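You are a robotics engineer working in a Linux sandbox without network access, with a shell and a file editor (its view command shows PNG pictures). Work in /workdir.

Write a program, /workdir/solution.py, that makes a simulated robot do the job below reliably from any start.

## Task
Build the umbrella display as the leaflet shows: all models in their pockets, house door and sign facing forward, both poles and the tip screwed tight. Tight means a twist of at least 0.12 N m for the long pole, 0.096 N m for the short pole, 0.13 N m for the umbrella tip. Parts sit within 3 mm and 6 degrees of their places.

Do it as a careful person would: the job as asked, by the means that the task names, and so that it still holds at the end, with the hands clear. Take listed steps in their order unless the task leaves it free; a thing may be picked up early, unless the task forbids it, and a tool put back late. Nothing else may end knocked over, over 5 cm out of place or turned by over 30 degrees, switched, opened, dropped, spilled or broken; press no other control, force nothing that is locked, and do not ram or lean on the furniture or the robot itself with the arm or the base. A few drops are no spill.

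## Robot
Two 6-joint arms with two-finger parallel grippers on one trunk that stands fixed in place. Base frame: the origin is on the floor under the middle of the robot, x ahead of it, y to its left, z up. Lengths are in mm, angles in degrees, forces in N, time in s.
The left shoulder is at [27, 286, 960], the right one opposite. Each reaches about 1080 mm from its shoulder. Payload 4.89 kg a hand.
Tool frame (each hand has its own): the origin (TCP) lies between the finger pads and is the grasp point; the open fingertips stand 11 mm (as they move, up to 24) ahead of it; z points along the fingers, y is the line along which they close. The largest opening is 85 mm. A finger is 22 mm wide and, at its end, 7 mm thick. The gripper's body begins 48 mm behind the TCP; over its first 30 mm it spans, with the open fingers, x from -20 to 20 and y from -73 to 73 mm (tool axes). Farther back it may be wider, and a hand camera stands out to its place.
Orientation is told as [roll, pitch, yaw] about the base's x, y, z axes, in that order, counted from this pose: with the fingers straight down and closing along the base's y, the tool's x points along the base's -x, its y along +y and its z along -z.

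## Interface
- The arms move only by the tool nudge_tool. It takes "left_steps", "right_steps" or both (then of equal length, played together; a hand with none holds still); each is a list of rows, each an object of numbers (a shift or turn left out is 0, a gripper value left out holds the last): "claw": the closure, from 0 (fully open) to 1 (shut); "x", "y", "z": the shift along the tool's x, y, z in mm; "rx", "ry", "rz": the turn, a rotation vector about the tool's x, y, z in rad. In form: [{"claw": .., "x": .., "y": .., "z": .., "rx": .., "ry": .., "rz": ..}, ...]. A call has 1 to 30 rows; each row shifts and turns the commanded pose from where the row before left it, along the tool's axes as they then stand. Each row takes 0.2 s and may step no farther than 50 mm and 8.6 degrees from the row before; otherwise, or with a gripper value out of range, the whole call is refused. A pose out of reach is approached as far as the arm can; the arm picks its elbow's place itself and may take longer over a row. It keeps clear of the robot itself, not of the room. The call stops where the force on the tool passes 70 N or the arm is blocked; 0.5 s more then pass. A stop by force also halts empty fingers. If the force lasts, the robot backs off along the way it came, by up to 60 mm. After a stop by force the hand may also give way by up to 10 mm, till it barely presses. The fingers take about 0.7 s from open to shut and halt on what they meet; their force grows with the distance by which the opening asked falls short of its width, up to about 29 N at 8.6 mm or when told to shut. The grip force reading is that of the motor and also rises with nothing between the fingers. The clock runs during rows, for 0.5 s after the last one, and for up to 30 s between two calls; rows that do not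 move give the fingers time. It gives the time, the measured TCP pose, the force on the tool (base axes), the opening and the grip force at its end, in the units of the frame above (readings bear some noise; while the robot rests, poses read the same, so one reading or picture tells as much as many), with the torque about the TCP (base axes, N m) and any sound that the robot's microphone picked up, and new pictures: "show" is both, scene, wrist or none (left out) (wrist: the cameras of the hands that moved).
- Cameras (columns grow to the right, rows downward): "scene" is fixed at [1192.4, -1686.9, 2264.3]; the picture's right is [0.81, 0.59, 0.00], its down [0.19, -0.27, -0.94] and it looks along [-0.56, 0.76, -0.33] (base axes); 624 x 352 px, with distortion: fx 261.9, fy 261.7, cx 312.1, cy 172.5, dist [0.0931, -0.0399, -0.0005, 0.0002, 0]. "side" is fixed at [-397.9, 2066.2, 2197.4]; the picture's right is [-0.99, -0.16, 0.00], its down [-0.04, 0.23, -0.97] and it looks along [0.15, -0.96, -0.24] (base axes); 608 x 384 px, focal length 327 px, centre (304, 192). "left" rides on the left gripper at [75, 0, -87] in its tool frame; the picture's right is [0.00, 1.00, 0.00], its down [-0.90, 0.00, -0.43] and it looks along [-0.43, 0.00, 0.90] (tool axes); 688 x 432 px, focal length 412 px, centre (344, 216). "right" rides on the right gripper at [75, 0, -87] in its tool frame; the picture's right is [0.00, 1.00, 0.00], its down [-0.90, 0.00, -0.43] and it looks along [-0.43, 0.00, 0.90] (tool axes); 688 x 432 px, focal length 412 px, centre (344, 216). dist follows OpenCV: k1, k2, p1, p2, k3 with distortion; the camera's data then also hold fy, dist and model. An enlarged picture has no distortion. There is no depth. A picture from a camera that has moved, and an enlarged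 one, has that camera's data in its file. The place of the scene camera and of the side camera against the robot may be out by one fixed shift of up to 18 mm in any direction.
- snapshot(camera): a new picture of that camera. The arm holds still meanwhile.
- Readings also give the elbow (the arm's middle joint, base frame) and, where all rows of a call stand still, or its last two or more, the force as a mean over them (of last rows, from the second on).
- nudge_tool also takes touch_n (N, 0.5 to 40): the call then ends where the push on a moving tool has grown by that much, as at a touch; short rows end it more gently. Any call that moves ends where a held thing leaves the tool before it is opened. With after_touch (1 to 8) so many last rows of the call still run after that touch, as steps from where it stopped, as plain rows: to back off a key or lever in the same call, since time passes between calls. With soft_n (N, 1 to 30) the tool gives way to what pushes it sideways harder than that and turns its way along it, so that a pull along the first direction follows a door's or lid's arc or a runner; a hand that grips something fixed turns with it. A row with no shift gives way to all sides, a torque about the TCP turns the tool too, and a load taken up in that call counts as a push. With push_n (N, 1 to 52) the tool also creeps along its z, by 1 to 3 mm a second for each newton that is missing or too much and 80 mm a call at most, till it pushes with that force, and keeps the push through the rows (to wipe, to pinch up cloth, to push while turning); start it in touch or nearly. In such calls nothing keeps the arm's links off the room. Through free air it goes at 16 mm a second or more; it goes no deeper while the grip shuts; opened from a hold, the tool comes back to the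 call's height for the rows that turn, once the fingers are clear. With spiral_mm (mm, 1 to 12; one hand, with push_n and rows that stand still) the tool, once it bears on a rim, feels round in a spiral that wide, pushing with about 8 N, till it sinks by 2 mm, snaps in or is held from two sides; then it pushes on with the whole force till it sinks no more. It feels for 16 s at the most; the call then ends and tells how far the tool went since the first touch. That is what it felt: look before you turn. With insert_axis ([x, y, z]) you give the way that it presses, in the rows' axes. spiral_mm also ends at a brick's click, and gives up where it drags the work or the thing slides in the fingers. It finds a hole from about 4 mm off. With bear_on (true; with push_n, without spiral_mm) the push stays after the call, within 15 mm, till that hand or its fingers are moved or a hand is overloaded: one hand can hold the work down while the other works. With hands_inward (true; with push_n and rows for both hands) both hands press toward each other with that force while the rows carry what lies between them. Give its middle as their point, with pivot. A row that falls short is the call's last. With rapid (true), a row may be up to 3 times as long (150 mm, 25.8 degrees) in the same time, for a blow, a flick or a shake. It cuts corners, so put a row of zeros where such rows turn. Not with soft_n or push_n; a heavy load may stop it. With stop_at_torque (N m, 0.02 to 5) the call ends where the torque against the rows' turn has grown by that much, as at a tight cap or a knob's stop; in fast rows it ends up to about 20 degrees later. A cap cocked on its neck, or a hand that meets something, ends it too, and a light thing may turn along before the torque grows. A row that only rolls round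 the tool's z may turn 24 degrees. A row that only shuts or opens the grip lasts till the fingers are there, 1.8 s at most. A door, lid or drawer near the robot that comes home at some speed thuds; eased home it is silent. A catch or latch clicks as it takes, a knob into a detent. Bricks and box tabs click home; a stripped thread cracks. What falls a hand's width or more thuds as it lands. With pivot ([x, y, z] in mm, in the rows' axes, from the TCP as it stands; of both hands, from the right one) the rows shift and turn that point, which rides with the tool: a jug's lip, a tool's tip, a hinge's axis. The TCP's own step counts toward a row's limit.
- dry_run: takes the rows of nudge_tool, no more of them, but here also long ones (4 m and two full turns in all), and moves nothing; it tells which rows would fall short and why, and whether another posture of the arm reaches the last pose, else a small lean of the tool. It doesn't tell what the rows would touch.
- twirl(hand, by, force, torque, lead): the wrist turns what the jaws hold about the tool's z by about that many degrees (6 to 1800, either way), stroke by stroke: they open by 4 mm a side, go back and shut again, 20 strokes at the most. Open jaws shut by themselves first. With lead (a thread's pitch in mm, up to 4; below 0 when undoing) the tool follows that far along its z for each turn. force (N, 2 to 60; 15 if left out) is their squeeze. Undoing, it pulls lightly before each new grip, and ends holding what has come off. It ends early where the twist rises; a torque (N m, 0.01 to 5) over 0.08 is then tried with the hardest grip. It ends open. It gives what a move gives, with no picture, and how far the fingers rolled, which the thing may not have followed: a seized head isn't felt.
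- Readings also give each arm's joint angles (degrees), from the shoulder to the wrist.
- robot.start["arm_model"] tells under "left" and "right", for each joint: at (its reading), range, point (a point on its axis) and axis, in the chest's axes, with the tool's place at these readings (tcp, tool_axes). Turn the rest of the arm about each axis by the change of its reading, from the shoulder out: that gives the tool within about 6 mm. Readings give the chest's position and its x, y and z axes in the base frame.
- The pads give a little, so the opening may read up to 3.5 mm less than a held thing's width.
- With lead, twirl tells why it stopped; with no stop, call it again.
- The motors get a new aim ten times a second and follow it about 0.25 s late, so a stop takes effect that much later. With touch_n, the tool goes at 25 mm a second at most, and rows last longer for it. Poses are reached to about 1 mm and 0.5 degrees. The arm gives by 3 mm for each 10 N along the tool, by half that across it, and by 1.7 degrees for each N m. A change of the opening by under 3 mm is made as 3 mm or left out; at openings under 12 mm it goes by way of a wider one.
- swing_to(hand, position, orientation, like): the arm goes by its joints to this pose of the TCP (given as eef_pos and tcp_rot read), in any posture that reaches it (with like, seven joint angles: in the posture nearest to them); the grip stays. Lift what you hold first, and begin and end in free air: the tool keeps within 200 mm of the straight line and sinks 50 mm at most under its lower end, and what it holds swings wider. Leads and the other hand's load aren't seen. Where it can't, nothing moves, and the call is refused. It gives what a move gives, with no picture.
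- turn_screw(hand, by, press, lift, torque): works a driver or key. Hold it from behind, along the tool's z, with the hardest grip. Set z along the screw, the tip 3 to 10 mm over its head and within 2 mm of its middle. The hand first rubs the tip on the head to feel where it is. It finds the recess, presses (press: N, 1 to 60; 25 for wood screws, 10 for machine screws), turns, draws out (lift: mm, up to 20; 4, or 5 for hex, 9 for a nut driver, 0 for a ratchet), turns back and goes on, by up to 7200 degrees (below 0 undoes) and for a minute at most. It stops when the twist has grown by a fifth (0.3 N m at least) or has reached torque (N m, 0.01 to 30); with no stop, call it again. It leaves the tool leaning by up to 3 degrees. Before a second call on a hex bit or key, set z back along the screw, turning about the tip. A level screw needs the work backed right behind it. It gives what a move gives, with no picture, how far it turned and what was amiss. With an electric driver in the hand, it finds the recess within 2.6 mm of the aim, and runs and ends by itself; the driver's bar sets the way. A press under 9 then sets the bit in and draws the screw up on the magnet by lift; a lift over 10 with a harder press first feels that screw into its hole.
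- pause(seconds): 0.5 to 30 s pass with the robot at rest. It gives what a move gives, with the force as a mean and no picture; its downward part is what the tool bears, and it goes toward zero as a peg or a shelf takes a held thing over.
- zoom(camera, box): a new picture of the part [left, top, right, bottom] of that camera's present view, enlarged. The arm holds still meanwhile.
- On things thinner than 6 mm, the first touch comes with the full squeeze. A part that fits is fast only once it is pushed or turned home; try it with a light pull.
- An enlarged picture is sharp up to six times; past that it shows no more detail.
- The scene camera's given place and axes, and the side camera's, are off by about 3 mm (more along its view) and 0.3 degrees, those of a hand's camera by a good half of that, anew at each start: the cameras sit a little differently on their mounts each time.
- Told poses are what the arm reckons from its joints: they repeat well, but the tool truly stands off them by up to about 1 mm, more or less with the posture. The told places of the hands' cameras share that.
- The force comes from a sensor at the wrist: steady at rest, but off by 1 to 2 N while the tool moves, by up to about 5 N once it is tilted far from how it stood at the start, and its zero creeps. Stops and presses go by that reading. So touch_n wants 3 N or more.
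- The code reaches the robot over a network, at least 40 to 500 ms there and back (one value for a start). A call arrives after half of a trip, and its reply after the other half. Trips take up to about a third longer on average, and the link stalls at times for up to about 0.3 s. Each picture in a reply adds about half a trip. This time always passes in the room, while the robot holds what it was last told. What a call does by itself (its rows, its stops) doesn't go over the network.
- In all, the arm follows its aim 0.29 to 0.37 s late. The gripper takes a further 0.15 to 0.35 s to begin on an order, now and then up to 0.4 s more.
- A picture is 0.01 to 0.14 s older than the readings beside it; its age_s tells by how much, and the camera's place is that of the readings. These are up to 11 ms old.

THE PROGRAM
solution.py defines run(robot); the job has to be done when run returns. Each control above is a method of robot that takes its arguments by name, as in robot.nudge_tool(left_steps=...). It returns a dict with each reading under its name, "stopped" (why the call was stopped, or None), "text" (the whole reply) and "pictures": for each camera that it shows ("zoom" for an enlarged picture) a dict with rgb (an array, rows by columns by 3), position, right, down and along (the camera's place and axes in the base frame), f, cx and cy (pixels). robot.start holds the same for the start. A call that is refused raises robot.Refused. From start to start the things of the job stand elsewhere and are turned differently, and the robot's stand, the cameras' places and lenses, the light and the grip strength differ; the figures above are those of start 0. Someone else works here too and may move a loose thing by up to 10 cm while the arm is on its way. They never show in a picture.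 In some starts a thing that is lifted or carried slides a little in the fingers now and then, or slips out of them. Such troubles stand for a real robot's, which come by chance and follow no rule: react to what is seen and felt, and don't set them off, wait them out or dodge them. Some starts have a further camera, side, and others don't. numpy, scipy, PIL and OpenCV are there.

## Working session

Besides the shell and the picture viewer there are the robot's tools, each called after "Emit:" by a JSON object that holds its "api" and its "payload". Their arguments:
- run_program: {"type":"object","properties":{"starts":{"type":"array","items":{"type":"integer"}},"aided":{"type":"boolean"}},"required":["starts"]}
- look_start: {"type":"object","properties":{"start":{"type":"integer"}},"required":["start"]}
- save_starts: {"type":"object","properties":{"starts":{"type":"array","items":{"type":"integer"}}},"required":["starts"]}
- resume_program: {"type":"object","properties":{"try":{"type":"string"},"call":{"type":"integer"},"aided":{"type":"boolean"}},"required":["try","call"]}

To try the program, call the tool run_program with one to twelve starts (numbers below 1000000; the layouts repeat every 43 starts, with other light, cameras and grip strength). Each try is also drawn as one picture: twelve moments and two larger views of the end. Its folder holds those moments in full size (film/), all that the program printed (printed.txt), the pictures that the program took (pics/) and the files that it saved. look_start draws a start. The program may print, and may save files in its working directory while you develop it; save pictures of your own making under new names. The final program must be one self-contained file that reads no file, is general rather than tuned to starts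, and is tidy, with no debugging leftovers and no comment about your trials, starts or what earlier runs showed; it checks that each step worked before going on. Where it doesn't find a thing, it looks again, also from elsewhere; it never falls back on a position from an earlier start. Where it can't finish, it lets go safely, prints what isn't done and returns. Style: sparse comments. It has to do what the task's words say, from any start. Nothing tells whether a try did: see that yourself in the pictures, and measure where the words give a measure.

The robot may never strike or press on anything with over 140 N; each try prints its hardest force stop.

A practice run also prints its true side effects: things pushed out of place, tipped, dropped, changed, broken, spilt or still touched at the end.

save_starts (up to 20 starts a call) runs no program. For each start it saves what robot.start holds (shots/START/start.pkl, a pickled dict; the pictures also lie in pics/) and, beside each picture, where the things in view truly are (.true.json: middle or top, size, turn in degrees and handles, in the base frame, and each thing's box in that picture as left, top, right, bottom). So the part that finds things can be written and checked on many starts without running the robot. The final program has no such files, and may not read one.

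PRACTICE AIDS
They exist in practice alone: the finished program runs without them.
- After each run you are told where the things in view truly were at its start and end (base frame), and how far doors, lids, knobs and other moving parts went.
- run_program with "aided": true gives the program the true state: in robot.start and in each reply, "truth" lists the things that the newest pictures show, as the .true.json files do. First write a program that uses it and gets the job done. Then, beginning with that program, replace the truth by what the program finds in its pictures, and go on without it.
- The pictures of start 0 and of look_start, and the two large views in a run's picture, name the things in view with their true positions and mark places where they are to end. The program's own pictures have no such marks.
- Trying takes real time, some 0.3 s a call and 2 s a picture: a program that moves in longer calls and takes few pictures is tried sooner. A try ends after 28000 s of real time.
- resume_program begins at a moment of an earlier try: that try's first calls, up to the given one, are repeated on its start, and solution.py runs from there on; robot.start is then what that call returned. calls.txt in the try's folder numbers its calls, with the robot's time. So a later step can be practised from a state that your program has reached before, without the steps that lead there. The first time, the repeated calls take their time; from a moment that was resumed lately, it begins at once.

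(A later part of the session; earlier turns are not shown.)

Emit:
{"api": "run_program", "payload": {"starts": [32,33,34,35,36,37,38,39,40,41,42]}}

```text
start 32: the program ran to its end; ended at 1456 s after 499 calls; force stops 0; side effects: none; picture: runs/043_start32/film.png
truly, at the start (base frame, mm): display house middle [702.0, -162.0, 763.0], turned -81.0 degrees; display boat middle [580.0, -181.0, 755.0], turned 176.0 degrees; display car middle [564.0, -13.0, 755.0], turned 7.0 degrees; display sign middle [579.0, 242.0, 760.0], turned 86.0 degrees; foot ring middle [587.0, 128.0, 745.0], turned -32.0 degrees; umbrella canopy middle [773.0, 300.0, 768.0], turned 49.0 degrees; long pole middle [785.0, -202.0, 789.0], turned -91.0 degrees; short pole middle [786.0, -150.0, 788.0], turned -91.0 degrees; umbrella tip middle [642.0, -108.0, 749.0], turned 112.0 degrees; pole board middle [786.0, -150.0, 753.0], turned -91.0 degrees; memory stick middle [675.0, 475.0, 773.0], turned -90.0 degrees; display base middle [720.0, 55.0, 759.0], turned -90.0 degrees; antenna middle [745.0, 475.0, 778.0], turned -90.0 degrees; driving monitor middle [645.0, 530.0, 768.0], turned -90.0 degrees; plug-in holder middle [710.0, 508.0, 750.0], turned -90.0 degrees; driving monitor middle [710.0, 530.0, 768.0], turned -90.0 degrees
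truly, at the end (base frame, mm): display house middle [752.0, 110.0, 777.0], turned -90.0 degrees; display boat middle [754.0, 4.0, 769.0], turned -90.0 degrees; display car middle [694.0, 55.0, 769.0], turned -90.0 degrees; display sign middle [651.0, 55.0, 774.0], turned -90.0 degrees; foot ring middle [740.0, 56.0, 765.0], turned -62.0 degrees; umbrella canopy middle [740.0, 56.0, 879.0], turned -92.0 degrees; long pole middle [740.0, 55.0, 809.0], turned -115.0 degrees; umbrella tip middle [740.0, 55.0, 923.0], turned -80.0 degrees; driving monitor middle [645.0, 530.0, 768.0], turned -90.0 degrees; memory stick middle [675.0, 475.0, 773.0], turned -90.0 degrees
boat: the boat has moved
car: stopped in row 4 (left hand): the held thing left the tool; the commanded pose is now the measured one
canopy: stopped in row 4 (left hand): the held thing left the tool; the commanded pose is now the measured one
tip: stopped in row 9 (left hand): the held thing left the tool; the commanded pose is now the measured one
The display is built.

start 33: the program ran to its end; ended at 1276 s after 415 calls; force stops 0; side effects: none; picture: runs/043_start33/film.png
truly, at the start (base frame, mm): display house middle [772.0, -121.0, 763.0], turned 116.0 degrees; display boat middle [578.0, 114.0, 755.0], turned 161.0 degrees; display car middle [594.0, 2.0, 755.0], turned 9.0 degrees; display sign middle [654.0, 403.0, 760.0], turned -83.0 degrees; foot ring middle [701.0, -78.0, 745.0], turned -79.0 degrees; umbrella canopy middle [810.0, 314.0, 768.0], turned 90.0 degrees; long pole middle [852.0, -146.0, 789.0], turned -113.0 degrees; short pole middle [872.0, -99.0, 788.0], turned -113.0 degrees; umbrella tip middle [737.0, -207.0, 755.0], turned 17.0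 degrees; display base middle [770.0, 105.0, 759.0], turned -90.0 degrees; memory stick middle [725.0, 525.0, 773.0], turned -90.0 degrees; antenna middle [795.0, 525.0, 778.0], turned -90.0 degrees; driving monitor middle [695.0, 580.0, 768.0], turned -90.0 degrees; plug-in holder middle [760.0, 558.0, 750.0], turned -90.0 degrees; driving monitor middle [760.0, 580.0, 768.0], turned -90.0 degrees; driving monitor middle [825.0, 580.0, 768.0], turned -90.0 degrees
truly, at the end (base frame, mm): display house middle [802.0, 159.0, 777.0], turned -90.0 degrees; display boat middle [804.0, 53.0, 769.0], turned -90.0 degrees; display car middle [744.0, 106.0, 769.0], turned -90.0 degrees; display sign middle [701.0, 105.0, 774.0], turned -90.0 degrees; foot ring middle [790.0, 106.0, 765.0], turned -49.0 degrees; umbrella canopy middle [790.0, 106.0, 880.0], turned 91.0 degrees; umbrella tip middle [790.0, 105.0, 923.0], turned 30.0 degrees; driving monitor middle [695.0, 580.0, 768.0], turned -90.0 degrees
house: the house has moved
The display is built.

start 34: the program ran to its end; ended at 1368 s after 488 calls; force stops 0; side effects: none; picture: runs/043_start34/film.png
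truly, at the start (base frame, mm): display house middle [761.0, -146.0, 763.0], turned -50.0 degrees; display boat middle [1007.0, -177.0, 755.0], turned -134.0 degrees; display car middle [606.0, -30.0, 755.0], turned 32.0 degrees; display sign middle [664.0, -152.0, 760.0], turned -152.0 degrees; foot ring middle [645.0, 132.0, 745.0], turned 16.0 degrees; umbrella canopy middle [788.0, 267.0, 768.0], turned -179.0 degrees; long pole middle [840.0, -262.0, 789.0], turned -90.0 degrees; short pole middle [840.0, -210.0, 788.0], turned -90.0 degrees; umbrella tip middle [931.0, -105.0, 749.0], turned 22.0 degrees; memory stick middle [725.0, 425.0, 773.0], turned -90.0 degrees; display base middle [770.0, 5.0, 759.0], turned -90.0 degrees; antenna middle [795.0, 425.0, 778.0], turned -90.0 degrees; pole board middle [840.0, -210.0, 753.0], turned -90.0 degrees; driving monitor middle [695.0, 480.0, 768.0], turned -90.0 degrees; plug-in holder middle [760.0, 458.0, 750.0], turned -90.0 degrees; driving monitor middle [760.0, 480.0, 768.0], turned -90.0 degrees
truly, at the end (base frame, mm): display house middle [802.0, 60.0, 777.0], turned -89.0 degrees; display boat middle [805.0, -47.0, 769.0], turned -90.0 degrees; display car middle [745.0, 6.0, 769.0], turned -90.0 degrees; display sign middle [702.0, 6.0, 774.0], turned -90.0 degrees; umbrella canopy middle [791.0, 6.0, 879.0], turned 88.0 degrees; umbrella tip middle [790.0, 6.0, 923.0], turned 164.0 degrees
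canopy: stopped in row 6 (left hand): the held thing left the tool; the commanded pose is now the measured one
tip: the tip can not be set down as it is held
The display is built.

start 35: the program ran to its end; ended at 1187 s after 407 calls; force stops 0; side effects: none; picture: runs/043_start35/film.png
truly, at the start (base frame, mm): display house middle [588.0, -76.0, 763.0], turned -170.0 degrees; display boat middle [658.0, -163.0, 755.0], turned 26.0 degrees; display car middle [593.0, -257.0, 755.0], turned 9.0 degrees; display sign middle [563.0, 293.0, 760.0], turned -171.0 degrees; foot ring middle [861.0, 3.0, 745.0], turned 176.0 degrees; umbrella canopy middle [741.0, 249.0, 768.0], turned -113.0 degrees; long pole middle [759.0, -255.0, 789.0], turned -102.0 degrees; short pole middle [769.0, -204.0, 788.0], turned -102.0 degrees; umbrella tip middle [597.0, -145.0, 749.0], turned -115.0 degrees; display base middle [720.0, 5.0, 759.0], turned -90.0 degrees; memory stick middle [675.0, 425.0, 773.0], turned -90.0 degrees; pole board middle [769.0, -204.0, 753.0], turned -102.0 degrees
truly, at the end (base frame, mm): display house middle [752.0, 59.0, 777.0], turned -90.0 degrees; display boat middle [754.0, -47.0, 769.0], turned -90.0 degrees; display car middle [694.0, 5.0, 769.0], turned -90.0 degrees; display sign middle [652.0, 6.0, 774.0], turned -90.0 degrees; umbrella canopy middle [740.0, 5.0, 880.0], turned -92.0 degrees; umbrella tip middle [740.0, 5.0, 923.0], turned 155.0 degrees
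boat: stopped in row 4 (left hand): the held thing left the tool; the commanded pose is now the measured one
The display is built.

start 36: the program ran to its end; ended at 1334 s after 441 calls; force stops 0; side effects: none; picture: runs/043_start36/film.png
truly, at the start (base frame, mm): display house middle [622.0, -67.0, 763.0], turned 67.0 degrees; display boat middle [720.0, -58.0, 755.0], turned -138.0 degrees; display car middle [617.0, 121.0, 755.0], turned 5.0 degrees; display sign middle [619.0, 253.0, 760.0], turned 53.0 degrees; foot ring middle [923.0, 200.0, 745.0], turned 108.0 degrees; umbrella canopy middle [830.0, 352.0, 768.0], turned 158.0 degrees; long pole middle [830.0, -161.0, 789.0], turned -108.0 degrees; short pole middle [846.0, -111.0, 788.0], turned -108.0 degrees; umbrella tip middle [908.0, 12.0, 749.0], turned -75.0 degrees; display base middle [770.0, 105.0, 759.0], turned -90.0 degrees
truly, at the end (base frame, mm): display house middle [801.0, 160.0, 777.0], turned -90.0 degrees; display boat middle [804.0, 54.0, 769.0], turned -89.0 degrees; display car middle [744.0, 106.0, 769.0], turned -90.0 degrees; display sign middle [701.0, 106.0, 774.0], turned -90.0 degrees; umbrella canopy middle [790.0, 106.0, 879.0], turned 89.0 degrees; umbrella tip middle [790.0, 106.0, 923.0], turned 68.0 degrees; driving monitor middle [695.0, 580.0, 768.0], turned -90.0 degrees
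The display is built.

start 37: the program ran to its end; ended at 1246 s after 457 calls; force stops 0; side effects: none; picture: runs/043_start37/film.png
truly, at the start (base frame, mm): display house middle [541.0, 150.0, 763.0], turned -17.0 degrees; display boat middle [897.0, -37.0, 755.0], turned 79.0 degrees; display car middle [896.0, -180.0, 755.0], turned 139.0 degrees; display sign middle [894.0, -291.0, 760.0], turned -109.0 degrees; foot ring middle [910.0, 67.0, 745.0], turned -13.0 degrees; umbrella canopy middle [714.0, -360.0, 768.0], turned 104.0 degrees; long pole middle [723.0, 169.0, 789.0], turned 106.0 degrees; short pole middle [737.0, 119.0, 788.0], turned 106.0 degrees; umbrella tip middle [591.0, -194.0, 749.0], turned -75.0 degrees; antenna middle [705.0, -525.0, 778.0], turned 90.0 degrees; memory stick middle [775.0, -525.0, 773.0], turned 90.0 degrees; pole board middle [737.0, 119.0, 753.0], turned 106.0 degrees; leaflet middle [436.0, -169.0, 873.0], turned 84.0 degrees; display base middle [730.0, -105.0, 759.0], turned 90.0 degrees; driving monitor middle [675.0, -580.0, 768.0], turned 90.0 degrees; plug-in holder middle [740.0, -558.0, 750.0], turned 90.0 degrees
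truly, at the end (base frame, mm): display house middle [697.0, -158.0, 777.0], turned 90.0 degrees; display boat middle [696.0, -53.0, 769.0], turned 90.0 degrees; display car middle [755.0, -105.0, 769.0], turned 90.0 degrees; display sign middle [798.0, -104.0, 774.0], turned 90.0 degrees; umbrella canopy middle [709.0, -104.0, 880.0], turned 88.0 degrees; umbrella tip middle [709.0, -104.0, 923.0], turned -171.0 degrees; leaflet middle [452.0, -795.0, 873.0], turned 90.0 degrees; driving monitor middle [675.0, -580.0, 768.0], turned 90.0 degrees
The display is built.

start 38: the program ran to its end; ended at 1367 s after 445 calls; force stops 0; side effects: none; picture: runs/043_start38/film.png
truly, at the start (base frame, mm): display house middle [607.0, 191.0, 763.0], turned 75.0 degrees; display boat middle [619.0, 32.0, 755.0], turned 84.0 degrees; display car middle [593.0, 320.0, 755.0], turned -99.0 degrees; display sign middle [698.0, 423.0, 760.0], turned -122.0 degrees; foot ring middle [597.0, 426.0, 745.0], turned 174.0 degrees; umbrella canopy middle [836.0, 410.0, 768.0], turned -93.0 degrees; long pole middle [915.0, -52.0, 789.0], turned -72.0 degrees; short pole middle [900.0, -2.0, 788.0], turned -72.0 degrees; umbrella tip middle [585.0, 120.0, 749.0], turned 14.0 degrees; memory stick middle [725.0, 625.0, 773.0], turned -90.0 degrees; driving monitor middle [695.0, 680.0, 768.0], turned -90.0 degrees; antenna middle [795.0, 625.0, 778.0], turned -90.0 degrees; driving monitor middle [760.0, 680.0, 768.0], turned -90.0 degrees; plug-in holder middle [760.0, 658.0, 750.0], turned -90.0 degrees; driving monitor middle [825.0, 680.0, 768.0], turned -90.0 degrees; pole board middle [900.0, -2.0, 753.0], turned -72.0 degrees
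truly, at the end (base frame, mm): display house middle [803.0, 259.0, 777.0], turned -90.0 degrees; display boat middle [805.0, 153.0, 769.0], turned -90.0 degrees; display car middle [745.0, 205.0, 769.0], turned -90.0 degrees; display sign middle [702.0, 205.0, 774.0], turned -90.0 degrees; umbrella canopy middle [791.0, 206.0, 880.0], turned -90.0 degrees; long pole middle [791.0, 205.0, 809.0], turned -48.0 degrees; umbrella tip middle [791.0, 205.0, 923.0], turned 160.0 degrees
foot ring: stopped in row 6 (left hand): the held thing left the tool; the commanded pose is now the measured one
The display is built.

start 39: the program ran to its end; ended at 1322 s after 467 calls; force stops 0; side effects: none; picture: runs/043_start39/film.png
truly, at the start (base frame, mm): display house middle [582.0, 58.0, 763.0], turned 163.0 degrees; display boat middle [609.0, -97.0, 755.0], turned -89.0 degrees; display car middle [614.0, -31.0, 755.0], turned -176.0 degrees; display sign middle [675.0, 366.0, 760.0], turned 86.0 degrees; foot ring middle [691.0, 9.0, 745.0], turned 33.0 degrees; umbrella canopy middle [810.0, 361.0, 768.0], turned 174.0 degrees; long pole middle [830.0, -125.0, 789.0], turned -57.0 degrees; short pole middle [802.0, -81.0, 788.0], turned -57.0 degrees; umbrella tip middle [894.0, 182.0, 749.0], turned -47.0 degrees; display base middle [770.0, 155.0, 759.0], turned -90.0 degrees; memory stick middle [725.0, 575.0, 773.0], turned -90.0 degrees; antenna middle [795.0, 575.0, 778.0], turned -90.0 degrees; pole board middle [802.0, -81.0, 753.0], turned -57.0 degrees; plug-in holder middle [760.0, 608.0, 750.0], turned -90.0 degrees; driving monitor middle [695.0, 630.0, 768.0], turned -90.0 degrees; driving monitor middle [760.0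, 630.0, 768.0], turned -90.0 degrees
truly, at the end (base frame, mm): display house middle [802.0, 209.0, 777.0], turned -90.0 degrees; display boat middle [804.0, 103.0, 769.0], turned -90.0 degrees; display car middle [744.0, 155.0, 769.0], turned -90.0 degrees; display sign middle [701.0, 155.0, 774.0], turned -90.0 degrees; foot ring middle [790.0, 155.0, 765.0], turned 37.0 degrees; umbrella canopy middle [790.0, 155.0, 879.0], turned 87.0 degrees; long pole middle [790.0, 155.0, 809.0], turned -10.0 degrees; umbrella tip middle [790.0, 155.0, 923.0], turned 129.0 degrees; driving monitor middle [695.0, 630.0, 768.0], turned -90.0 degrees
The display is built.

start 40: the program ran to its end; ended at 1415 s after 468 calls; force stops 0; side effects: none; picture: runs/043_start40/film.png
truly, at the start (base frame, mm): display house middle [721.0, -142.0, 763.0], turned -145.0 degrees; display boat middle [632.0, -71.0, 755.0], turned 2.0 degrees; display car middle [594.0, -171.0, 755.0], turned -110.0 degrees; display sign middle [909.0, 148.0, 760.0], turned 99.0 degrees; foot ring middle [596.0, 1.0, 745.0], turned -113.0 degrees; umbrella canopy middle [799.0, 318.0, 768.0], turned -170.0 degrees; long pole middle [826.0, -212.0, 789.0], turned -75.0 degrees; short pole middle [813.0, -161.0, 788.0], turned -75.0 degrees; umbrella tip middle [596.0, 9.0, 759.0], turned 6.0 degrees; memory stick middle [725.0, 475.0, 773.0], turned -90.0 degrees; display base middle [770.0, 55.0, 759.0], turned -90.0 degrees; pole board middle [813.0, -161.0, 753.0], turned -75.0 degrees; driving monitor middle [695.0, 530.0, 768.0], turned -90.0 degrees; antenna middle [795.0, 475.0, 778.0], turned -90.0 degrees; plug-in holder middle [760.0, 508.0, 750.0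], turned -90.0 degrees; driving monitor middle [760.0, 530.0, 768.0], turned -90.0 degrees
truly, at the end (base frame, mm): display house middle [802.0, 109.0, 777.0], turned -90.0 degrees; display boat middle [804.0, 3.0, 769.0], turned -90.0 degrees; display car middle [744.0, 55.0, 769.0], turned -90.0 degrees; display sign middle [701.0, 55.0, 774.0], turned -90.0 degrees; umbrella canopy middle [790.0, 56.0, 879.0], turned 86.0 degrees; umbrella tip middle [790.0, 55.0, 923.0], turned 68.0 degrees
boat: the boat has moved
The display is built.

start 41: the program ran to its end; ended at 1260 s after 429 calls; force stops 0; side effects: none; picture: runs/043_start41/film.png
truly, at the start (base frame, mm): display house middle [746.0, -155.0, 763.0], turned 13.0 degrees; display boat middle [714.0, -268.0, 755.0], turned -173.0 degrees; display car middle [576.0, -146.0, 755.0], turned 88.0 degrees; display sign middle [609.0, 142.0, 760.0], turned -114.0 degrees; foot ring middle [644.0, -116.0, 745.0], turned 114.0 degrees; umbrella canopy middle [799.0, 264.0, 768.0], turned 113.0 degrees; long pole middle [844.0, -250.0, 789.0], turned -103.0 degrees; short pole middle [856.0, -200.0, 788.0], turned -103.0 degrees; umbrella tip middle [619.0, 3.0, 749.0], turned 51.0 degrees; display base middle [770.0, 5.0, 759.0], turned -90.0 degrees; memory stick middle [725.0, 425.0, 773.0], turned -90.0 degrees; pole board middle [856.0, -200.0, 753.0], turned -103.0 degrees; driving monitor middle [695.0, 480.0, 768.0], turned -90.0 degrees; plug-in holder middle [760.0, 458.0, 750.0], turned -90.0 degrees
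truly, at the end (base frame, mm): display house middle [802.0, 58.0, 777.0], turned -90.0 degrees; display boat middle [804.0, -47.0, 769.0], turned -90.0 degrees; display car middle [744.0, 4.0, 769.0], turned -90.0 degrees; display sign middle [701.0, 5.0, 774.0], turned -90.0 degrees; foot ring middle [790.0, 4.0, 765.0], turned 142.0 degrees; umbrella canopy middle [790.0, 5.0, 880.0], turned 89.0 degrees; umbrella tip middle [790.0, 5.0, 923.0], turned 148.0 degrees
The display is built.

start 42: the program ran to its end; ended at 1411 s after 486 calls; force stops 0; side effects: none; picture: runs/043_start42/film.png
truly, at the start (base frame, mm): display house middle [632.0, 43.0, 763.0], turned -106.0 degrees; display boat middle [679.0, -247.0, 755.0], turned 116.0 degrees; display car middle [672.0, -163.0, 755.0], turned 58.0 degrees; display sign middle [588.0, 203.0, 760.0], turned -74.0 degrees; foot ring middle [633.0, -32.0, 745.0], turned -116.0 degrees; umbrella canopy middle [776.0, 274.0, 768.0], turned -6.0 degrees; long pole middle [833.0, -205.0, 789.0], turned -102.0 degrees; short pole middle [844.0, -154.0, 788.0], turned -102.0 degrees; display base middle [770.0, 55.0, 759.0], turned -90.0 degrees; memory stick middle [725.0, 475.0, 773.0], turned -90.0 degrees; pole board middle [844.0, -154.0, 753.0], turned -102.0 degrees; driving monitor middle [695.0, 530.0, 768.0], turned -90.0 degrees
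truly, at the end (base frame, mm): display house middle [803.0, 110.0, 777.0], turned -90.0 degrees; display boat middle [805.0, 3.0, 769.0], turned -90.0 degrees; display car middle [745.0, 56.0, 769.0], turned -90.0 degrees; display sign middle [701.0, 56.0, 774.0], turned -90.0 degrees; foot ring middle [791.0, 56.0, 765.0], turned 108.0 degrees; umbrella canopy middle [790.0, 55.0, 879.0], turned -90.0 degrees; umbrella tip middle [790.0, 55.0, 923.0], turned 137.0 degrees
The display is built.
```

```bash
cd /workdir; ls runs/043_start37 runs/043_start37/film; grep -c . runs/043_start37/calls.txt; grep twirl runs/043_start37/calls.txt; cat runs/043_start37/printed.txt | head
```

```text
runs/043_start37:
calls.txt
film
film.png
pics
printed.txt
solution.py

runs/043_start37/film:
00_0s.png
01_52s.png
02_95s.png
03_123s.png
04_188s.png
05_238s.png
06_342s.png
07_430s.png
08_535s.png
09_732s.png
10_1064s.png
11_1246s.png
457
270 613.5 s twirl
271 659.1 s twirl
322 809.8 s twirl
323 853.9 s twirl
441 1151.7 s twirl
442 1204.3 s twirl
The display is built.
```

View /workdir/runs/043_start37/film.png

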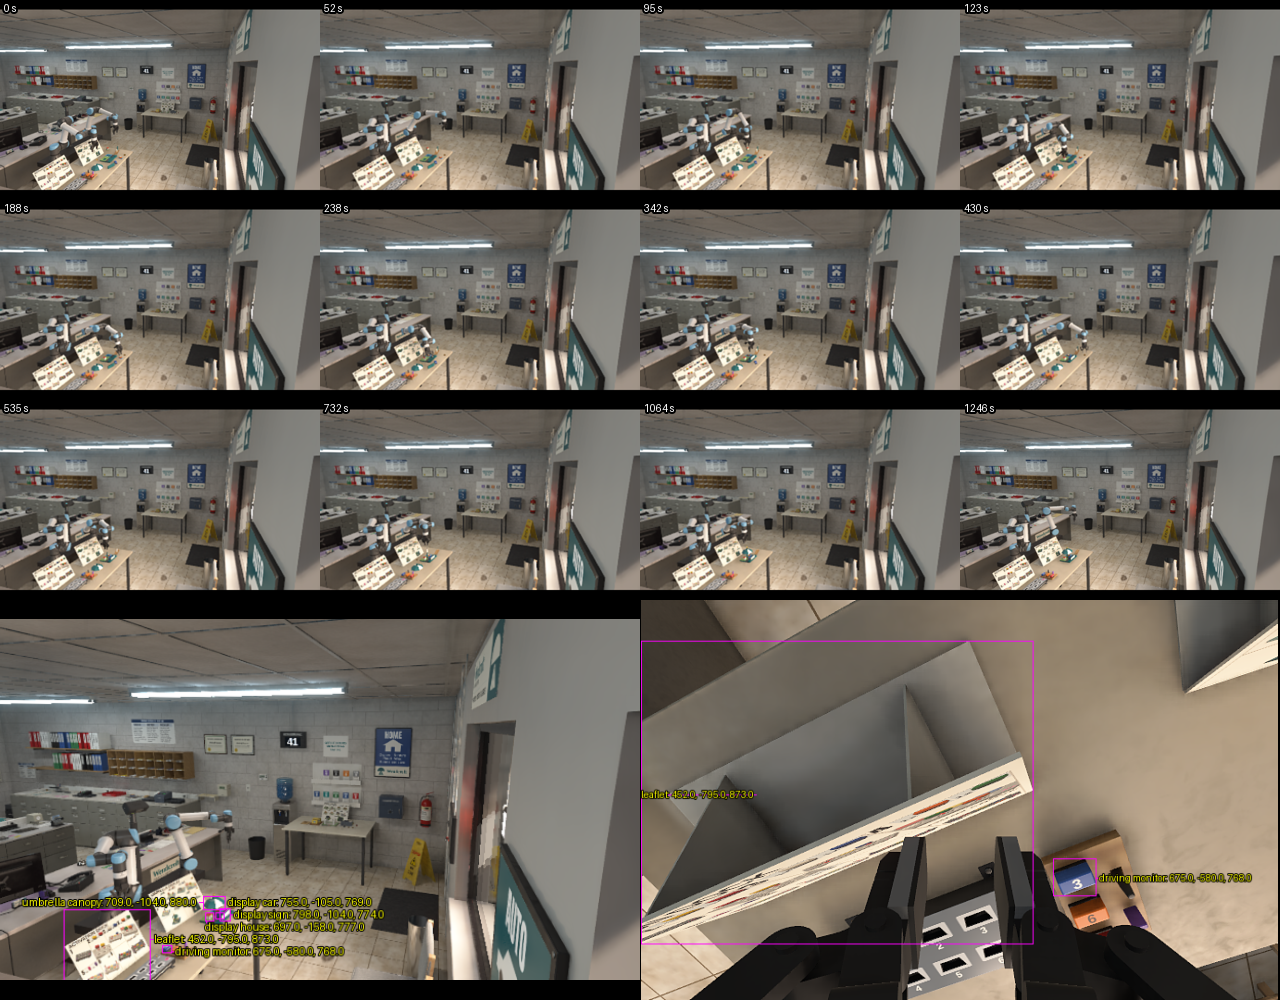

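View /workdir/runs/043_start32/film.png

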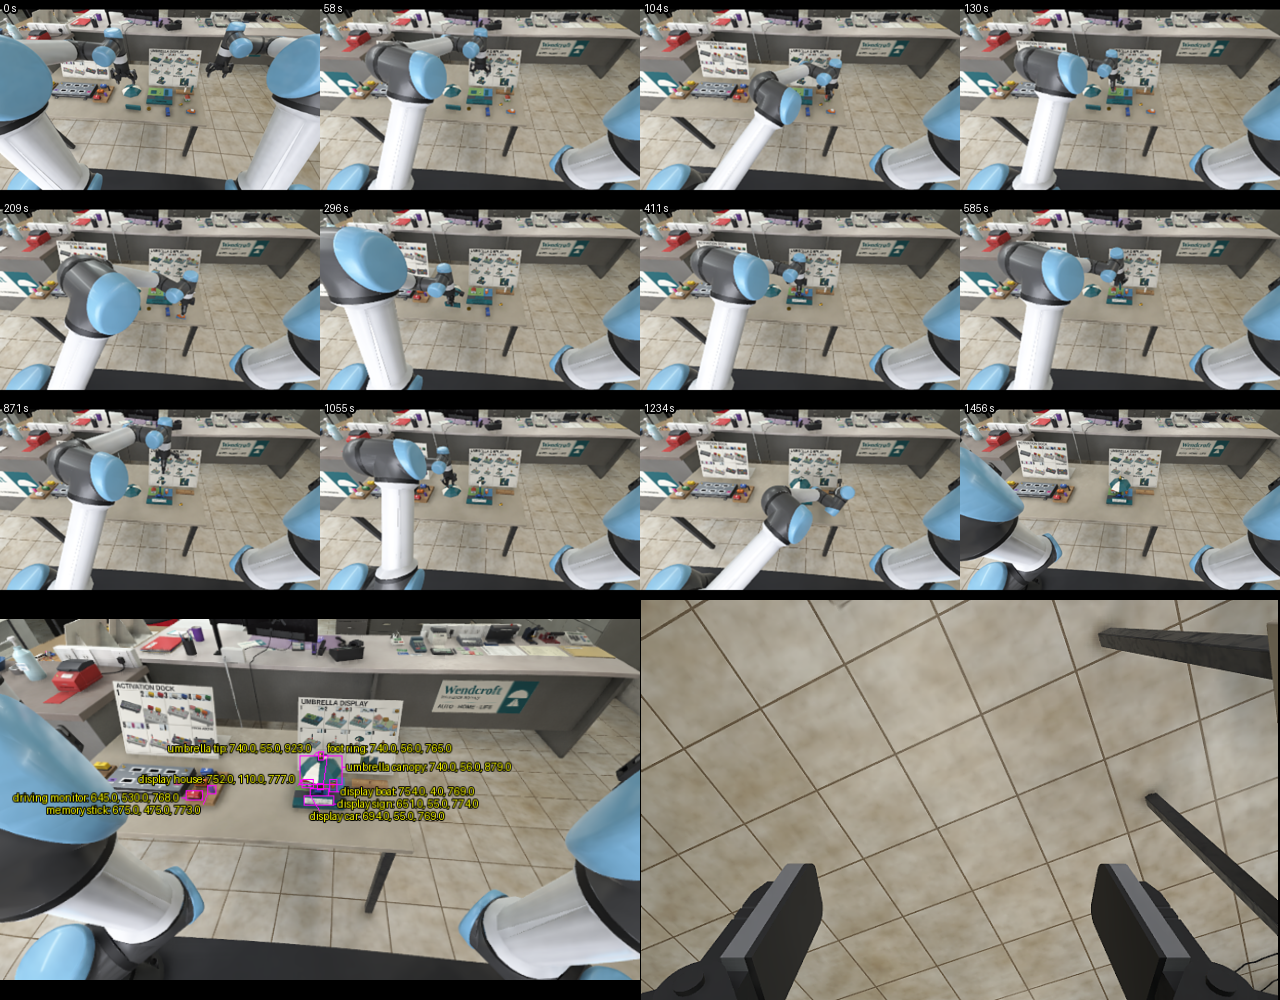

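Emit:
{"api": "run_program", "payload": {"starts": [80,123,166,209,75,77,83,85,118,120,126,128]}}

```text
start 80: the program ran to its end; ended at 1428 s after 559 calls; force stops 0; side effects: none; picture: runs/044_start80/film.png
truly, at the start (base frame, mm): display house middle [541.0, 150.0, 763.0], turned -17.0 degrees; display boat middle [897.0, -37.0, 755.0], turned 79.0 degrees; display car middle [896.0, -180.0, 755.0], turned 139.0 degrees; display sign middle [894.0, -291.0, 760.0], turned -109.0 degrees; umbrella canopy middle [714.0, -360.0, 768.0], turned 104.0 degrees; long pole middle [723.0, 169.0, 789.0], turned 106.0 degrees; short pole middle [737.0, 119.0, 788.0], turned 106.0 degrees; umbrella tip middle [591.0, -194.0, 749.0], turned -75.0 degrees; antenna middle [705.0, -525.0, 778.0], turned 90.0 degrees; memory stick middle [775.0, -525.0, 773.0], turned 90.0 degrees; leaflet middle [436.0, -169.0, 873.0], turned 84.0 degrees; driving monitor middle [675.0, -580.0, 768.0], turned 90.0 degrees; display base middle [730.0, -105.0, 759.0], turned 90.0 degrees; plug-in holder middle [740.0, -558.0, 750.0], turned 90.0 degrees; driving monitor middle [740.0, -580.0, 768.0], turned 90.0 degrees; driving monitor middle [805.0, -580.0, 768.0], turned 90.0 degrees
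truly, at the end (base frame, mm): display house middle [698.0, -159.0, 777.0], turned 90.0 degrees; display boat middle [695.0, -53.0, 769.0], turned 90.0 degrees; display car middle [755.0, -104.0, 769.0], turned 90.0 degrees; display sign middle [798.0, -105.0, 774.0], turned 90.0 degrees; umbrella canopy middle [709.0, -105.0, 880.0], turned 86.0 degrees; umbrella tip middle [709.0, -105.0, 923.0], turned -141.0 degrees; leaflet middle [452.0, -795.0, 873.0], turned 90.0 degrees; driving monitor middle [675.0, -580.0, 768.0], turned 90.0 degrees
house: the house has moved
tip: the tip has slipped from its grip
tip: the tip can not be set down as it is held
The display is built.

start 123: the program ran to its end; ended at 2284 s after 643 calls; force stops 0; side effects: none; picture: runs/044_start123/film.png
truly, at the start (base frame, mm): display house middle [541.0, 150.0, 763.0], turned -17.0 degrees; display boat middle [897.0, -37.0, 755.0], turned 79.0 degrees; display car middle [896.0, -180.0, 755.0], turned 139.0 degrees; display sign middle [894.0, -292.0, 760.0], turned -109.0 degrees; foot ring middle [910.0, 66.0, 745.0], turned -13.0 degrees; umbrella canopy middle [714.0, -360.0, 768.0], turned 104.0 degrees; long pole middle [723.0, 169.0, 789.0], turned 106.0 degrees; short pole middle [737.0, 119.0, 788.0], turned 106.0 degrees; umbrella tip middle [591.0, -194.0, 749.0], turned -75.0 degrees; leaflet middle [436.0, -169.0, 873.0], turned 84.0 degrees; display base middle [730.0, -105.0, 759.0], turned 90.0 degrees; pole board middle [737.0, 119.0, 753.0], turned 106.0 degrees; antenna middle [705.0, -525.0, 778.0], turned 90.0 degrees
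truly, at the end (base frame, mm): display house middle [698.0, -159.0, 777.0], turned 90.0 degrees; display boat middle [696.0, -53.0, 769.0], turned 90.0 degrees; display car middle [755.0, -104.0, 769.0], turned 90.0 degrees; display sign middle [799.0, -105.0, 774.0], turned 90.0 degrees; umbrella canopy middle [710.0, -104.0, 880.0], turned 90.0 degrees; umbrella tip middle [709.0, -105.0, 923.0], turned -149.0 degrees; leaflet middle [451.0, -795.0, 873.0], turned 90.0 degrees; driving monitor middle [675.0, -580.0, 768.0], turned 90.0 degrees
The display is built.

start 166: the program ran to its end; ended at 1354 s after 461 calls; force stops 0; side effects: none; picture: runs/044_start166/film.png
truly, at the start (base frame, mm): display house middle [541.0, 150.0, 763.0], turned -17.0 degrees; display boat middle [897.0, -37.0, 755.0], turned 79.0 degrees; display car middle [896.0, -180.0, 755.0], turned 139.0 degrees; display sign middle [894.0, -291.0, 760.0], turned -109.0 degrees; foot ring middle [910.0, 67.0, 745.0], turned -13.0 degrees; umbrella canopy middle [714.0, -360.0, 768.0], turned 104.0 degrees; long pole middle [723.0, 169.0, 789.0], turned 106.0 degrees; short pole middle [737.0, 119.0, 788.0], turned 106.0 degrees; umbrella tip middle [591.0, -194.0, 749.0], turned -75.0 degrees; antenna middle [705.0, -525.0, 778.0], turned 90.0 degrees; pole board middle [737.0, 119.0, 753.0], turned 106.0 degrees; memory stick middle [775.0, -525.0, 773.0], turned 90.0 degrees; driving monitor middle [675.0, -580.0, 768.0], turned 90.0 degrees; driving monitor middle [740.0, -580.0, 768.0], turned 90.0 degrees; plug-in holder middle [740.0, -558.0, 750.0], turned 90.0 degrees; leaflet middle [436.0, -169.0, 873.0], turned 84.0 degrees
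truly, at the end (base frame, mm): display house middle [697.0, -158.0, 777.0], turned 90.0 degrees; display boat middle [696.0, -52.0, 769.0], turned 90.0 degrees; display car middle [755.0, -105.0, 769.0], turned 90.0 degrees; display sign middle [798.0, -104.0, 774.0], turned 89.0 degrees; umbrella canopy middle [709.0, -104.0, 880.0], turned 87.0 degrees; umbrella tip middle [709.0, -104.0, 923.0], turned 145.0 degrees; leaflet middle [452.0, -795.0, 873.0], turned 90.0 degrees; driving monitor middle [675.0, -580.0, 768.0], turned 90.0 degrees
boat: the boat has moved
foot ring: the foot ring has moved
foot ring: the foot ring has moved
The display is built.

start 209: the program ran to its end; ended at 1363 s after 453 calls; force stops 0; side effects: none; picture: runs/044_start209/film.png
truly, at the start (base frame, mm): display house middle [541.0, 150.0, 763.0], turned -17.0 degrees; display boat middle [897.0, -37.0, 755.0], turned 79.0 degrees; display car middle [896.0, -180.0, 755.0], turned 139.0 degrees; display sign middle [894.0, -292.0, 760.0], turned -109.0 degrees; umbrella canopy middle [714.0, -360.0, 768.0], turned 104.0 degrees; long pole middle [723.0, 169.0, 789.0], turned 106.0 degrees; short pole middle [737.0, 119.0, 788.0], turned 106.0 degrees; umbrella tip middle [591.0, -194.0, 749.0], turned -75.0 degrees; pole board middle [737.0, 119.0, 753.0], turned 106.0 degrees; leaflet middle [436.0, -169.0, 873.0], turned 84.0 degrees; display base middle [730.0, -105.0, 759.0], turned 90.0 degrees; antenna middle [705.0, -525.0, 778.0], turned 90.0 degrees
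truly, at the end (base frame, mm): display house middle [698.0, -159.0, 777.0], turned 90.0 degrees; display boat middle [696.0, -53.0, 769.0], turned 90.0 degrees; display car middle [755.0, -105.0, 769.0], turned 90.0 degrees; display sign middle [799.0, -105.0, 774.0], turned 90.0 degrees; umbrella canopy middle [714.0, -360.0, 768.0], turned 104.0 degrees; long pole middle [710.0, -105.0, 809.0], turned -34.0 degrees; leaflet middle [451.0, -795.0, 873.0], turned 90.0 degrees; driving monitor middle [675.0, -580.0, 768.0], turned 90.0 degrees
short pole: no hand can take the short pole
short pole: no hand can take the short pole
short pole: stopped in row 27 (right hand): the arm was blocked (upper arm on something outside); the commanded pose is now the measured one
short pole: the short pole has moved
short pole: the short pole has moved
short pole: no hand can take the short pole
Not done: short pole, canopy, tip

start 75: the program ran to its end; ended at 1217 s after 385 calls; force stops 0; side effects: none; picture: runs/044_start75/film.png
truly, at the start (base frame, mm): display house middle [702.0, -162.0, 763.0], turned -81.0 degrees; display boat middle [580.0, -181.0, 755.0], turned 176.0 degrees; display car middle [564.0, -13.0, 755.0], turned 7.0 degrees; display sign middle [579.0, 242.0, 760.0], turned 86.0 degrees; foot ring middle [587.0, 128.0, 745.0], turned -32.0 degrees; umbrella canopy middle [773.0, 300.0, 768.0], turned 49.0 degrees; long pole middle [785.0, -202.0, 789.0], turned -91.0 degrees; short pole middle [786.0, -150.0, 788.0], turned -91.0 degrees; umbrella tip middle [642.0, -108.0, 749.0], turned 148.0 degrees; pole board middle [786.0, -150.0, 753.0], turned -91.0 degrees; display base middle [720.0, 55.0, 759.0],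 turned -90.0 degrees
truly, at the end (base frame, mm): display house middle [752.0, 109.0, 777.0], turned -90.0 degrees; display car middle [695.0, 55.0, 769.0], turned -90.0 degrees; display sign middle [651.0, 56.0, 774.0], turned -90.0 degrees; umbrella canopy middle [741.0, 55.0, 880.0], turned 91.0 degrees; umbrella tip middle [740.0, 55.0, 923.0], turned 157.0 degrees; driving monitor middle [645.0, 530.0, 768.0], turned -90.0 degrees
The display is built.

start 77: the program ran to its end; ended at 1492 s after 519 calls; force stops 0; side effects: none; picture: runs/044_start77/film.png
truly, at the start (base frame, mm): display house middle [761.0, -146.0, 763.0], turned -50.0 degrees; display boat middle [1007.0, -177.0, 755.0], turned -134.0 degrees; display car middle [606.0, -30.0, 755.0], turned 32.0 degrees; display sign middle [664.0, -152.0, 760.0], turned -152.0 degrees; foot ring middle [645.0, 132.0, 745.0], turned 16.0 degrees; umbrella canopy middle [788.0, 267.0, 768.0], turned -179.0 degrees; long pole middle [840.0, -262.0, 789.0], turned -90.0 degrees; short pole middle [840.0, -210.0, 788.0], turned -90.0 degrees; pole board middle [840.0, -210.0, 753.0], turned -90.0 degrees; display base middle [770.0, 5.0, 759.0], turned -90.0 degrees; memory stick middle [725.0, 425.0, 773.0], turned -90.0 degrees
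truly, at the end (base frame, mm): display house middle [802.0, 58.0, 777.0], turned -90.0 degrees; display boat middle [804.0, -47.0, 769.0], turned -90.0 degrees; display car middle [744.0, 5.0, 769.0], turned -90.0 degrees; display sign middle [700.0, 5.0, 774.0], turned -90.0 degrees; umbrella canopy middle [790.0, 5.0, 880.0], turned 95.0 degrees; long pole middle [790.0, 5.0, 809.0], turned -86.0 degrees; short pole middle [790.0, 5.0, 879.0], turned -66.0 degrees; umbrella tip middle [790.0, 5.0, 923.0], turned 157.0 degrees
car: stopped in row 4 (left hand): the held thing left the tool; the commanded pose is now the measured one
canopy: stopped in row 9 (left hand): the held thing left the tool; the commanded pose is now the measured one
The display is built.

start 83: the program ran to its end; ended at 1535 s after 576 calls; force stops 0; side effects: none; picture: runs/044_start83/film.png
truly, at the start (base frame, mm): display house middle [721.0, -142.0, 763.0], turned -145.0 degrees; display boat middle [632.0, -72.0, 755.0], turned 2.0 degrees; display car middle [594.0, -171.0, 755.0], turned -110.0 degrees; display sign middle [910.0, 148.0, 760.0], turned 99.0 degrees; foot ring middle [596.0, 1.0, 745.0], turned -113.0 degrees; umbrella canopy middle [799.0, 318.0, 768.0], turned -170.0 degrees; long pole middle [826.0, -212.0, 789.0], turned -75.0 degrees; short pole middle [813.0, -162.0, 788.0], turned -75.0 degrees; umbrella tip middle [596.0, 8.0, 759.0], turned 6.0 degrees; memory stick middle [725.0, 475.0, 773.0], turned -90.0 degrees; display base middle [770.0, 55.0, 759.0], turned -90.0 degrees; antenna middle [795.0, 475.0, 778.0], turned -90.0 degrees; driving monitor middle [695.0, 530.0, 768.0], turned -90.0 degrees; plug-in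 holder middle [760.0, 508.0, 750.0], turned -90.0 degrees; driving monitor middle [760.0, 530.0, 768.0], turned -90.0 degrees; driving monitor middle [825.0, 530.0, 768.0], turned -90.0 degrees
truly, at the end (base frame, mm): display house middle [802.0, 109.0, 777.0], turned -90.0 degrees; display boat middle [804.0, 4.0, 769.0], turned -90.0 degrees; display car middle [745.0, 55.0, 769.0], turned -90.0 degrees; display sign middle [701.0, 55.0, 774.0], turned -90.0 degrees; foot ring middle [790.0, 56.0, 765.0], turned -138.0 degrees; umbrella canopy middle [790.0, 56.0, 880.0], turned 89.0 degrees; umbrella tip middle [790.0, 55.0, 923.0], turned 74.0 degrees
foot ring: the foot ring is not seen in the hand
tip: the tip can not be set down as it is held
The display is built.

start 85: the program ran to its end; ended at 1389 s after 451 calls; force stops 0; side effects: none; picture: runs/044_start85/film.png
truly, at the start (base frame, mm): display house middle [632.0, 43.0, 763.0], turned -106.0 degrees; display boat middle [679.0, -247.0, 755.0], turned 116.0 degrees; display car middle [672.0, -163.0, 755.0], turned 58.0 degrees; display sign middle [588.0, 203.0, 760.0], turned -74.0 degrees; foot ring middle [633.0, -32.0, 745.0], turned -116.0 degrees; umbrella canopy middle [776.0, 274.0, 768.0], turned -6.0 degrees; long pole middle [833.0, -205.0, 789.0], turned -102.0 degrees; short pole middle [844.0, -154.0, 788.0], turned -102.0 degrees; umbrella tip middle [922.0, 149.0, 749.0], turned 47.0 degrees; pole board middle [844.0, -154.0, 753.0], turned -102.0 degrees; display base middle [770.0, 55.0, 759.0], turned -90.0 degrees; memory stick middle [725.0, 475.0, 773.0], turned -90.0 degrees; antenna middle [795.0, 475.0, 778.0], turned -90.0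 degrees; driving monitor middle [695.0, 530.0, 768.0], turned -90.0 degrees; plug-in holder middle [760.0, 508.0, 750.0], turned -90.0 degrees
truly, at the end (base frame, mm): display house middle [802.0, 110.0, 777.0], turned -90.0 degrees; display boat middle [804.0, 4.0, 769.0], turned -90.0 degrees; display car middle [744.0, 56.0, 769.0], turned -90.0 degrees; display sign middle [701.0, 56.0, 774.0], turned -90.0 degrees; umbrella canopy middle [790.0, 56.0, 880.0], turned -89.0 degrees; umbrella tip middle [790.0, 56.0, 923.0], turned 141.0 degrees; driving monitor middle [695.0, 530.0, 768.0], turned -90.0 degrees
The display is built.

start 118: the program ran to its end; ended at 1140 s after 395 calls; force stops 0; side effects: none; picture: runs/044_start118/film.png
truly, at the start (base frame, mm): display house middle [702.0, -162.0, 763.0], turned -81.0 degrees; display boat middle [580.0, -181.0, 755.0], turned 176.0 degrees; display car middle [564.0, -13.0, 755.0], turned 7.0 degrees; display sign middle [579.0, 242.0, 760.0], turned 86.0 degrees; foot ring middle [587.0, 128.0, 745.0], turned -32.0 degrees; umbrella canopy middle [773.0, 300.0, 768.0], turned 49.0 degrees; long pole middle [785.0, -202.0, 789.0], turned -91.0 degrees; short pole middle [786.0, -150.0, 788.0], turned -91.0 degrees; umbrella tip middle [642.0, -108.0, 749.0], turned 112.0 degrees; display base middle [720.0, 55.0, 759.0], turned -90.0 degrees; leaflet middle [949.0, -45.0, 873.0], turned -90.0 degrees; antenna middle [745.0, 475.0, 778.0], turned -90.0 degrees; pole board middle [786.0, -150.0, 753.0], turned -91.0 degrees
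truly, at the end (base frame, mm): display house middle [752.0, 110.0, 777.0], turned -90.0 degrees; display boat middle [754.0, 4.0, 769.0], turned -90.0 degrees; display car middle [694.0, 56.0, 769.0], turned -90.0 degrees; display sign middle [651.0, 55.0, 774.0], turned -90.0 degrees; foot ring middle [740.0, 55.0, 765.0], turned -61.0 degrees; umbrella canopy middle [740.0, 56.0, 879.0], turned 90.0 degrees; umbrella tip middle [740.0, 56.0, 923.0], turned 150.0 degrees; driving monitor middle [645.0, 530.0, 768.0], turned -90.0 degrees
The display is built.

start 120: the program ran to its end; ended at 1527 s after 558 calls; force stops 0; side effects: none; picture: runs/044_start120/film.png
truly, at the start (base frame, mm): display house middle [761.0, -146.0, 763.0], turned -50.0 degrees; display boat middle [1007.0, -177.0, 755.0], turned -134.0 degrees; display car middle [606.0, -30.0, 755.0], turned 32.0 degrees; display sign middle [664.0, -152.0, 760.0], turned -152.0 degrees; foot ring middle [645.0, 132.0, 745.0], turned 16.0 degrees; umbrella canopy middle [788.0, 267.0, 768.0], turned -179.0 degrees; long pole middle [840.0, -262.0, 789.0], turned -90.0 degrees; short pole middle [840.0, -210.0, 788.0], turned -90.0 degrees; memory stick middle [725.0, 425.0, 773.0], turned -90.0 degrees; display base middle [770.0, 5.0, 759.0], turned -90.0 degrees; antenna middle [795.0, 425.0, 778.0], turned -90.0 degrees; driving monitor middle [695.0, 480.0, 768.0], turned -90.0 degrees; plug-in holder middle [760.0, 458.0, 750.0], turned -90.0 degrees; pole board middle [840.0, -210.0, 753.0], turned -90.0 degrees; driving monitor middle [760.0, 480.0, 768.0], turned -90.0 degrees; driving monitor middle [825.0, 480.0, 768.0], turned -90.0 degrees
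truly, at the end (base frame, mm): display house middle [802.0, 59.0, 777.0], turned -90.0 degrees; display boat middle [804.0, -47.0, 769.0], turned -90.0 degrees; display car middle [744.0, 5.0, 769.0], turned -90.0 degrees; display sign middle [701.0, 5.0, 774.0], turned -90.0 degrees; umbrella canopy middle [790.0, 5.0, 879.0], turned 90.0 degrees; umbrella tip middle [790.0, 5.0, 923.0], turned -8.0 degrees
tip: the tip has moved
tip: no hand can take the tip
tip: no hand can take the tip
tip: no hand can take the tip
canopy: stopped in row 21 (left hand): the held thing left the tool; the commanded pose is now the measured one
The display is built.

start 126: the program ran to its end; ended at 2336 s after 882 calls; force stops 0; side effects: none; picture: runs/044_start126/film.png
truly, at the start (base frame, mm): display house middle [721.0, -142.0, 763.0], turned -145.0 degrees; display boat middle [632.0, -72.0, 755.0], turned 2.0 degrees; display car middle [594.0, -171.0, 755.0], turned -110.0 degrees; display sign middle [910.0, 148.0, 760.0], turned 99.0 degrees; foot ring middle [596.0, 1.0, 745.0], turned -113.0 degrees; umbrella canopy middle [799.0, 318.0, 768.0], turned -170.0 degrees; long pole middle [826.0, -212.0, 789.0], turned -75.0 degrees; short pole middle [813.0, -162.0, 788.0], turned -75.0 degrees; umbrella tip middle [596.0, 8.0, 759.0], turned 6.0 degrees; pole board middle [813.0, -162.0, 753.0], turned -75.0 degrees; display base middle [770.0, 55.0, 759.0], turned -90.0 degrees; memory stick middle [725.0, 475.0, 773.0], turned -90.0 degrees
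truly, at the end (base frame, mm): display house middle [802.0, 109.0, 777.0], turned -90.0 degrees; display boat middle [804.0, 3.0, 769.0], turned -90.0 degrees; display car middle [744.0, 55.0, 769.0], turned -90.0 degrees; display sign middle [701.0, 55.0, 774.0], turned -90.0 degrees; umbrella canopy middle [789.0, 55.0, 880.0], turned 92.0 degrees; short pole middle [790.0, 55.0, 879.0], turned -86.0 degrees
sign: stopped in row 5 (left hand): the held thing left the tool; the commanded pose is now the measured one
canopy: stopped in row 5 (left hand): the held thing left the tool; the commanded pose is now the measured one
tip: no hand can take the tip
tip: no hand can take the tip
tip: no hand can take the tip
tip: no hand can take the tip
tip: the fingers did not shut on the tip as they should
tip: no hand can take the tip
tip: no hand can take the tip
tip: the tip was not found
tip: the tip was not found
tip: the tip was not found
Not done: tip

start 128: the program ran to its end; ended at 1306 s after 484 calls; force stops 0; side effects: none; picture: runs/044_start128/film.png
truly, at the start (base frame, mm): display house middle [632.0, 43.0, 763.0], turned -106.0 degrees; display boat middle [679.0, -247.0, 755.0], turned 116.0 degrees; display car middle [672.0, -163.0, 755.0], turned 58.0 degrees; display sign middle [588.0, 203.0, 760.0], turned -74.0 degrees; foot ring middle [633.0, -32.0, 745.0], turned -116.0 degrees; umbrella canopy middle [776.0, 274.0, 768.0], turned -6.0 degrees; long pole middle [833.0, -205.0, 789.0], turned -102.0 degrees; short pole middle [844.0, -154.0, 788.0], turned -102.0 degrees; umbrella tip middle [922.0, 149.0, 749.0], turned 47.0 degrees; display base middle [770.0, 55.0, 759.0], turned -90.0 degrees; memory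 stick middle [725.0, 475.0, 773.0], turned -90.0 degrees; antenna middle [795.0, 475.0, 778.0], turned -90.0 degrees; pole board middle [844.0, -154.0, 753.0], turned -102.0 degrees; driving monitor middle [695.0, 530.0, 768.0], turned -90.0 degrees; plug-in holder middle [760.0, 508.0, 750.0], turned -90.0 degrees; driving monitor middle [760.0, 530.0, 768.0], turned -90.0 degrees
truly, at the end (base frame, mm): display house middle [802.0, 109.0, 777.0], turned -90.0 degrees; display boat middle [804.0, 3.0, 769.0], turned -90.0 degrees; display car middle [745.0, 55.0, 769.0], turned -90.0 degrees; display sign middle [701.0, 55.0, 774.0], turned -90.0 degrees; umbrella canopy middle [790.0, 55.0, 880.0], turned -89.0 degrees; umbrella tip middle [790.0, 55.0, 923.0], turned 175.0 degrees
The display is built.
```

```bash
cd /workdir; ls runs/044_start209/pics | wc -l; ls runs/044_start209/pics | tail -40 | tr '\n' ' '; grep -n twirl runs/044_start209/calls.txt; ls runs/044_start126/pics | wc -l;  grep -n twirl runs/044_start126/calls.txt; cat mont.py; cat dev/calls.py
```

```text
306
456_right.json 456_right.png 459_right.json 459_right.png 461_right.json 461_right.png 463_right.json 463_right.png 465_right.json 465_right.png 468_right.json 468_right.png 471_right.json 471_right.png 474_right.json 474_right.png 476_right.json 476_right.png 479_right.json 479_right.png 481_right.json 481_right.png 484_right.json 484_right.png 486_right.json 486_right.png 489_right.json 489_right.png 493_right.json 493_right.png 495_right.json 495_right.png 497_right.json 497_right.png 501_right.json 501_right.png 503_right.json 503_right.png 505_right.json 505_right.png 308:308 805.9 s twirl
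309:309 852.9 s twirl
538
315:315 758.0 s twirl
316:316 802.9 s twirl
364:364 954.5 s twirl
365:365 998.9 s twirl
import sys,cv2,numpy as np
def mont(files,out,cols=3,scale=1.0,labels=None):
    ims=[cv2.imread(f) if isinstance(f,str) else f for f in files]
    h=max(i.shape[0] for i in ims); w=max(i.shape[1] for i in ims)
    rows=(len(ims)+cols-1)//cols
    M=np.zeros((rows*h,cols*w,3),np.uint8)
    for k,i in enumerate(ims):
        i=i.copy()
        lab=labels[k] if labels else (files[k] if isinstance(files[k],str) else str(k))
        cv2.putText(i,lab[-34:],(3,14),0,0.5,(0,255,255),1)
        M[k//cols*h:k//cols*h+i.shape[0],k%cols*w:k%cols*w+i.shape[1]]=i
    if scale!=1: M=cv2.resize(M,None,fx=scale,fy=scale,interpolation=cv2.INTER_AREA if scale<1 else cv2.INTER_CUBIC)
    cv2.imwrite(out,M)
if __name__=='__main__':
    mont(sys.argv[4:],sys.argv[1],int(sys.argv[2]),float(sys.argv[3]))
exec(open('/workdir/dev/replay.py').read())
rec=records(sys.argv[1])
for i in range(int(sys.argv[2]),int(sys.argv[3])+1):
    k,kw,o=rec[i]
    if k=='snapshot': print(i,'snap',kw['camera']); continue
    h=kw.get('hand') or ('left' if 'left_steps' in kw else 'right')
    rows=kw.get(h+'_steps',[])
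    print(i,k[:5],h[0],len(rows),{a:b for a,b in kw.items() if 'steps' not in a and a!='insert_axis'},[r['claw'] for r in rows if 'claw' in r],o.get(h+'_eef_pos'),o.get(h+'_tcp_rot'),'F',o.get(h+'_wrist_force'),'w',o.get(h+'_grip_width'),(o['stopped'] or '')[:90], o['text'] if len(sys.argv)>4 else '')
```

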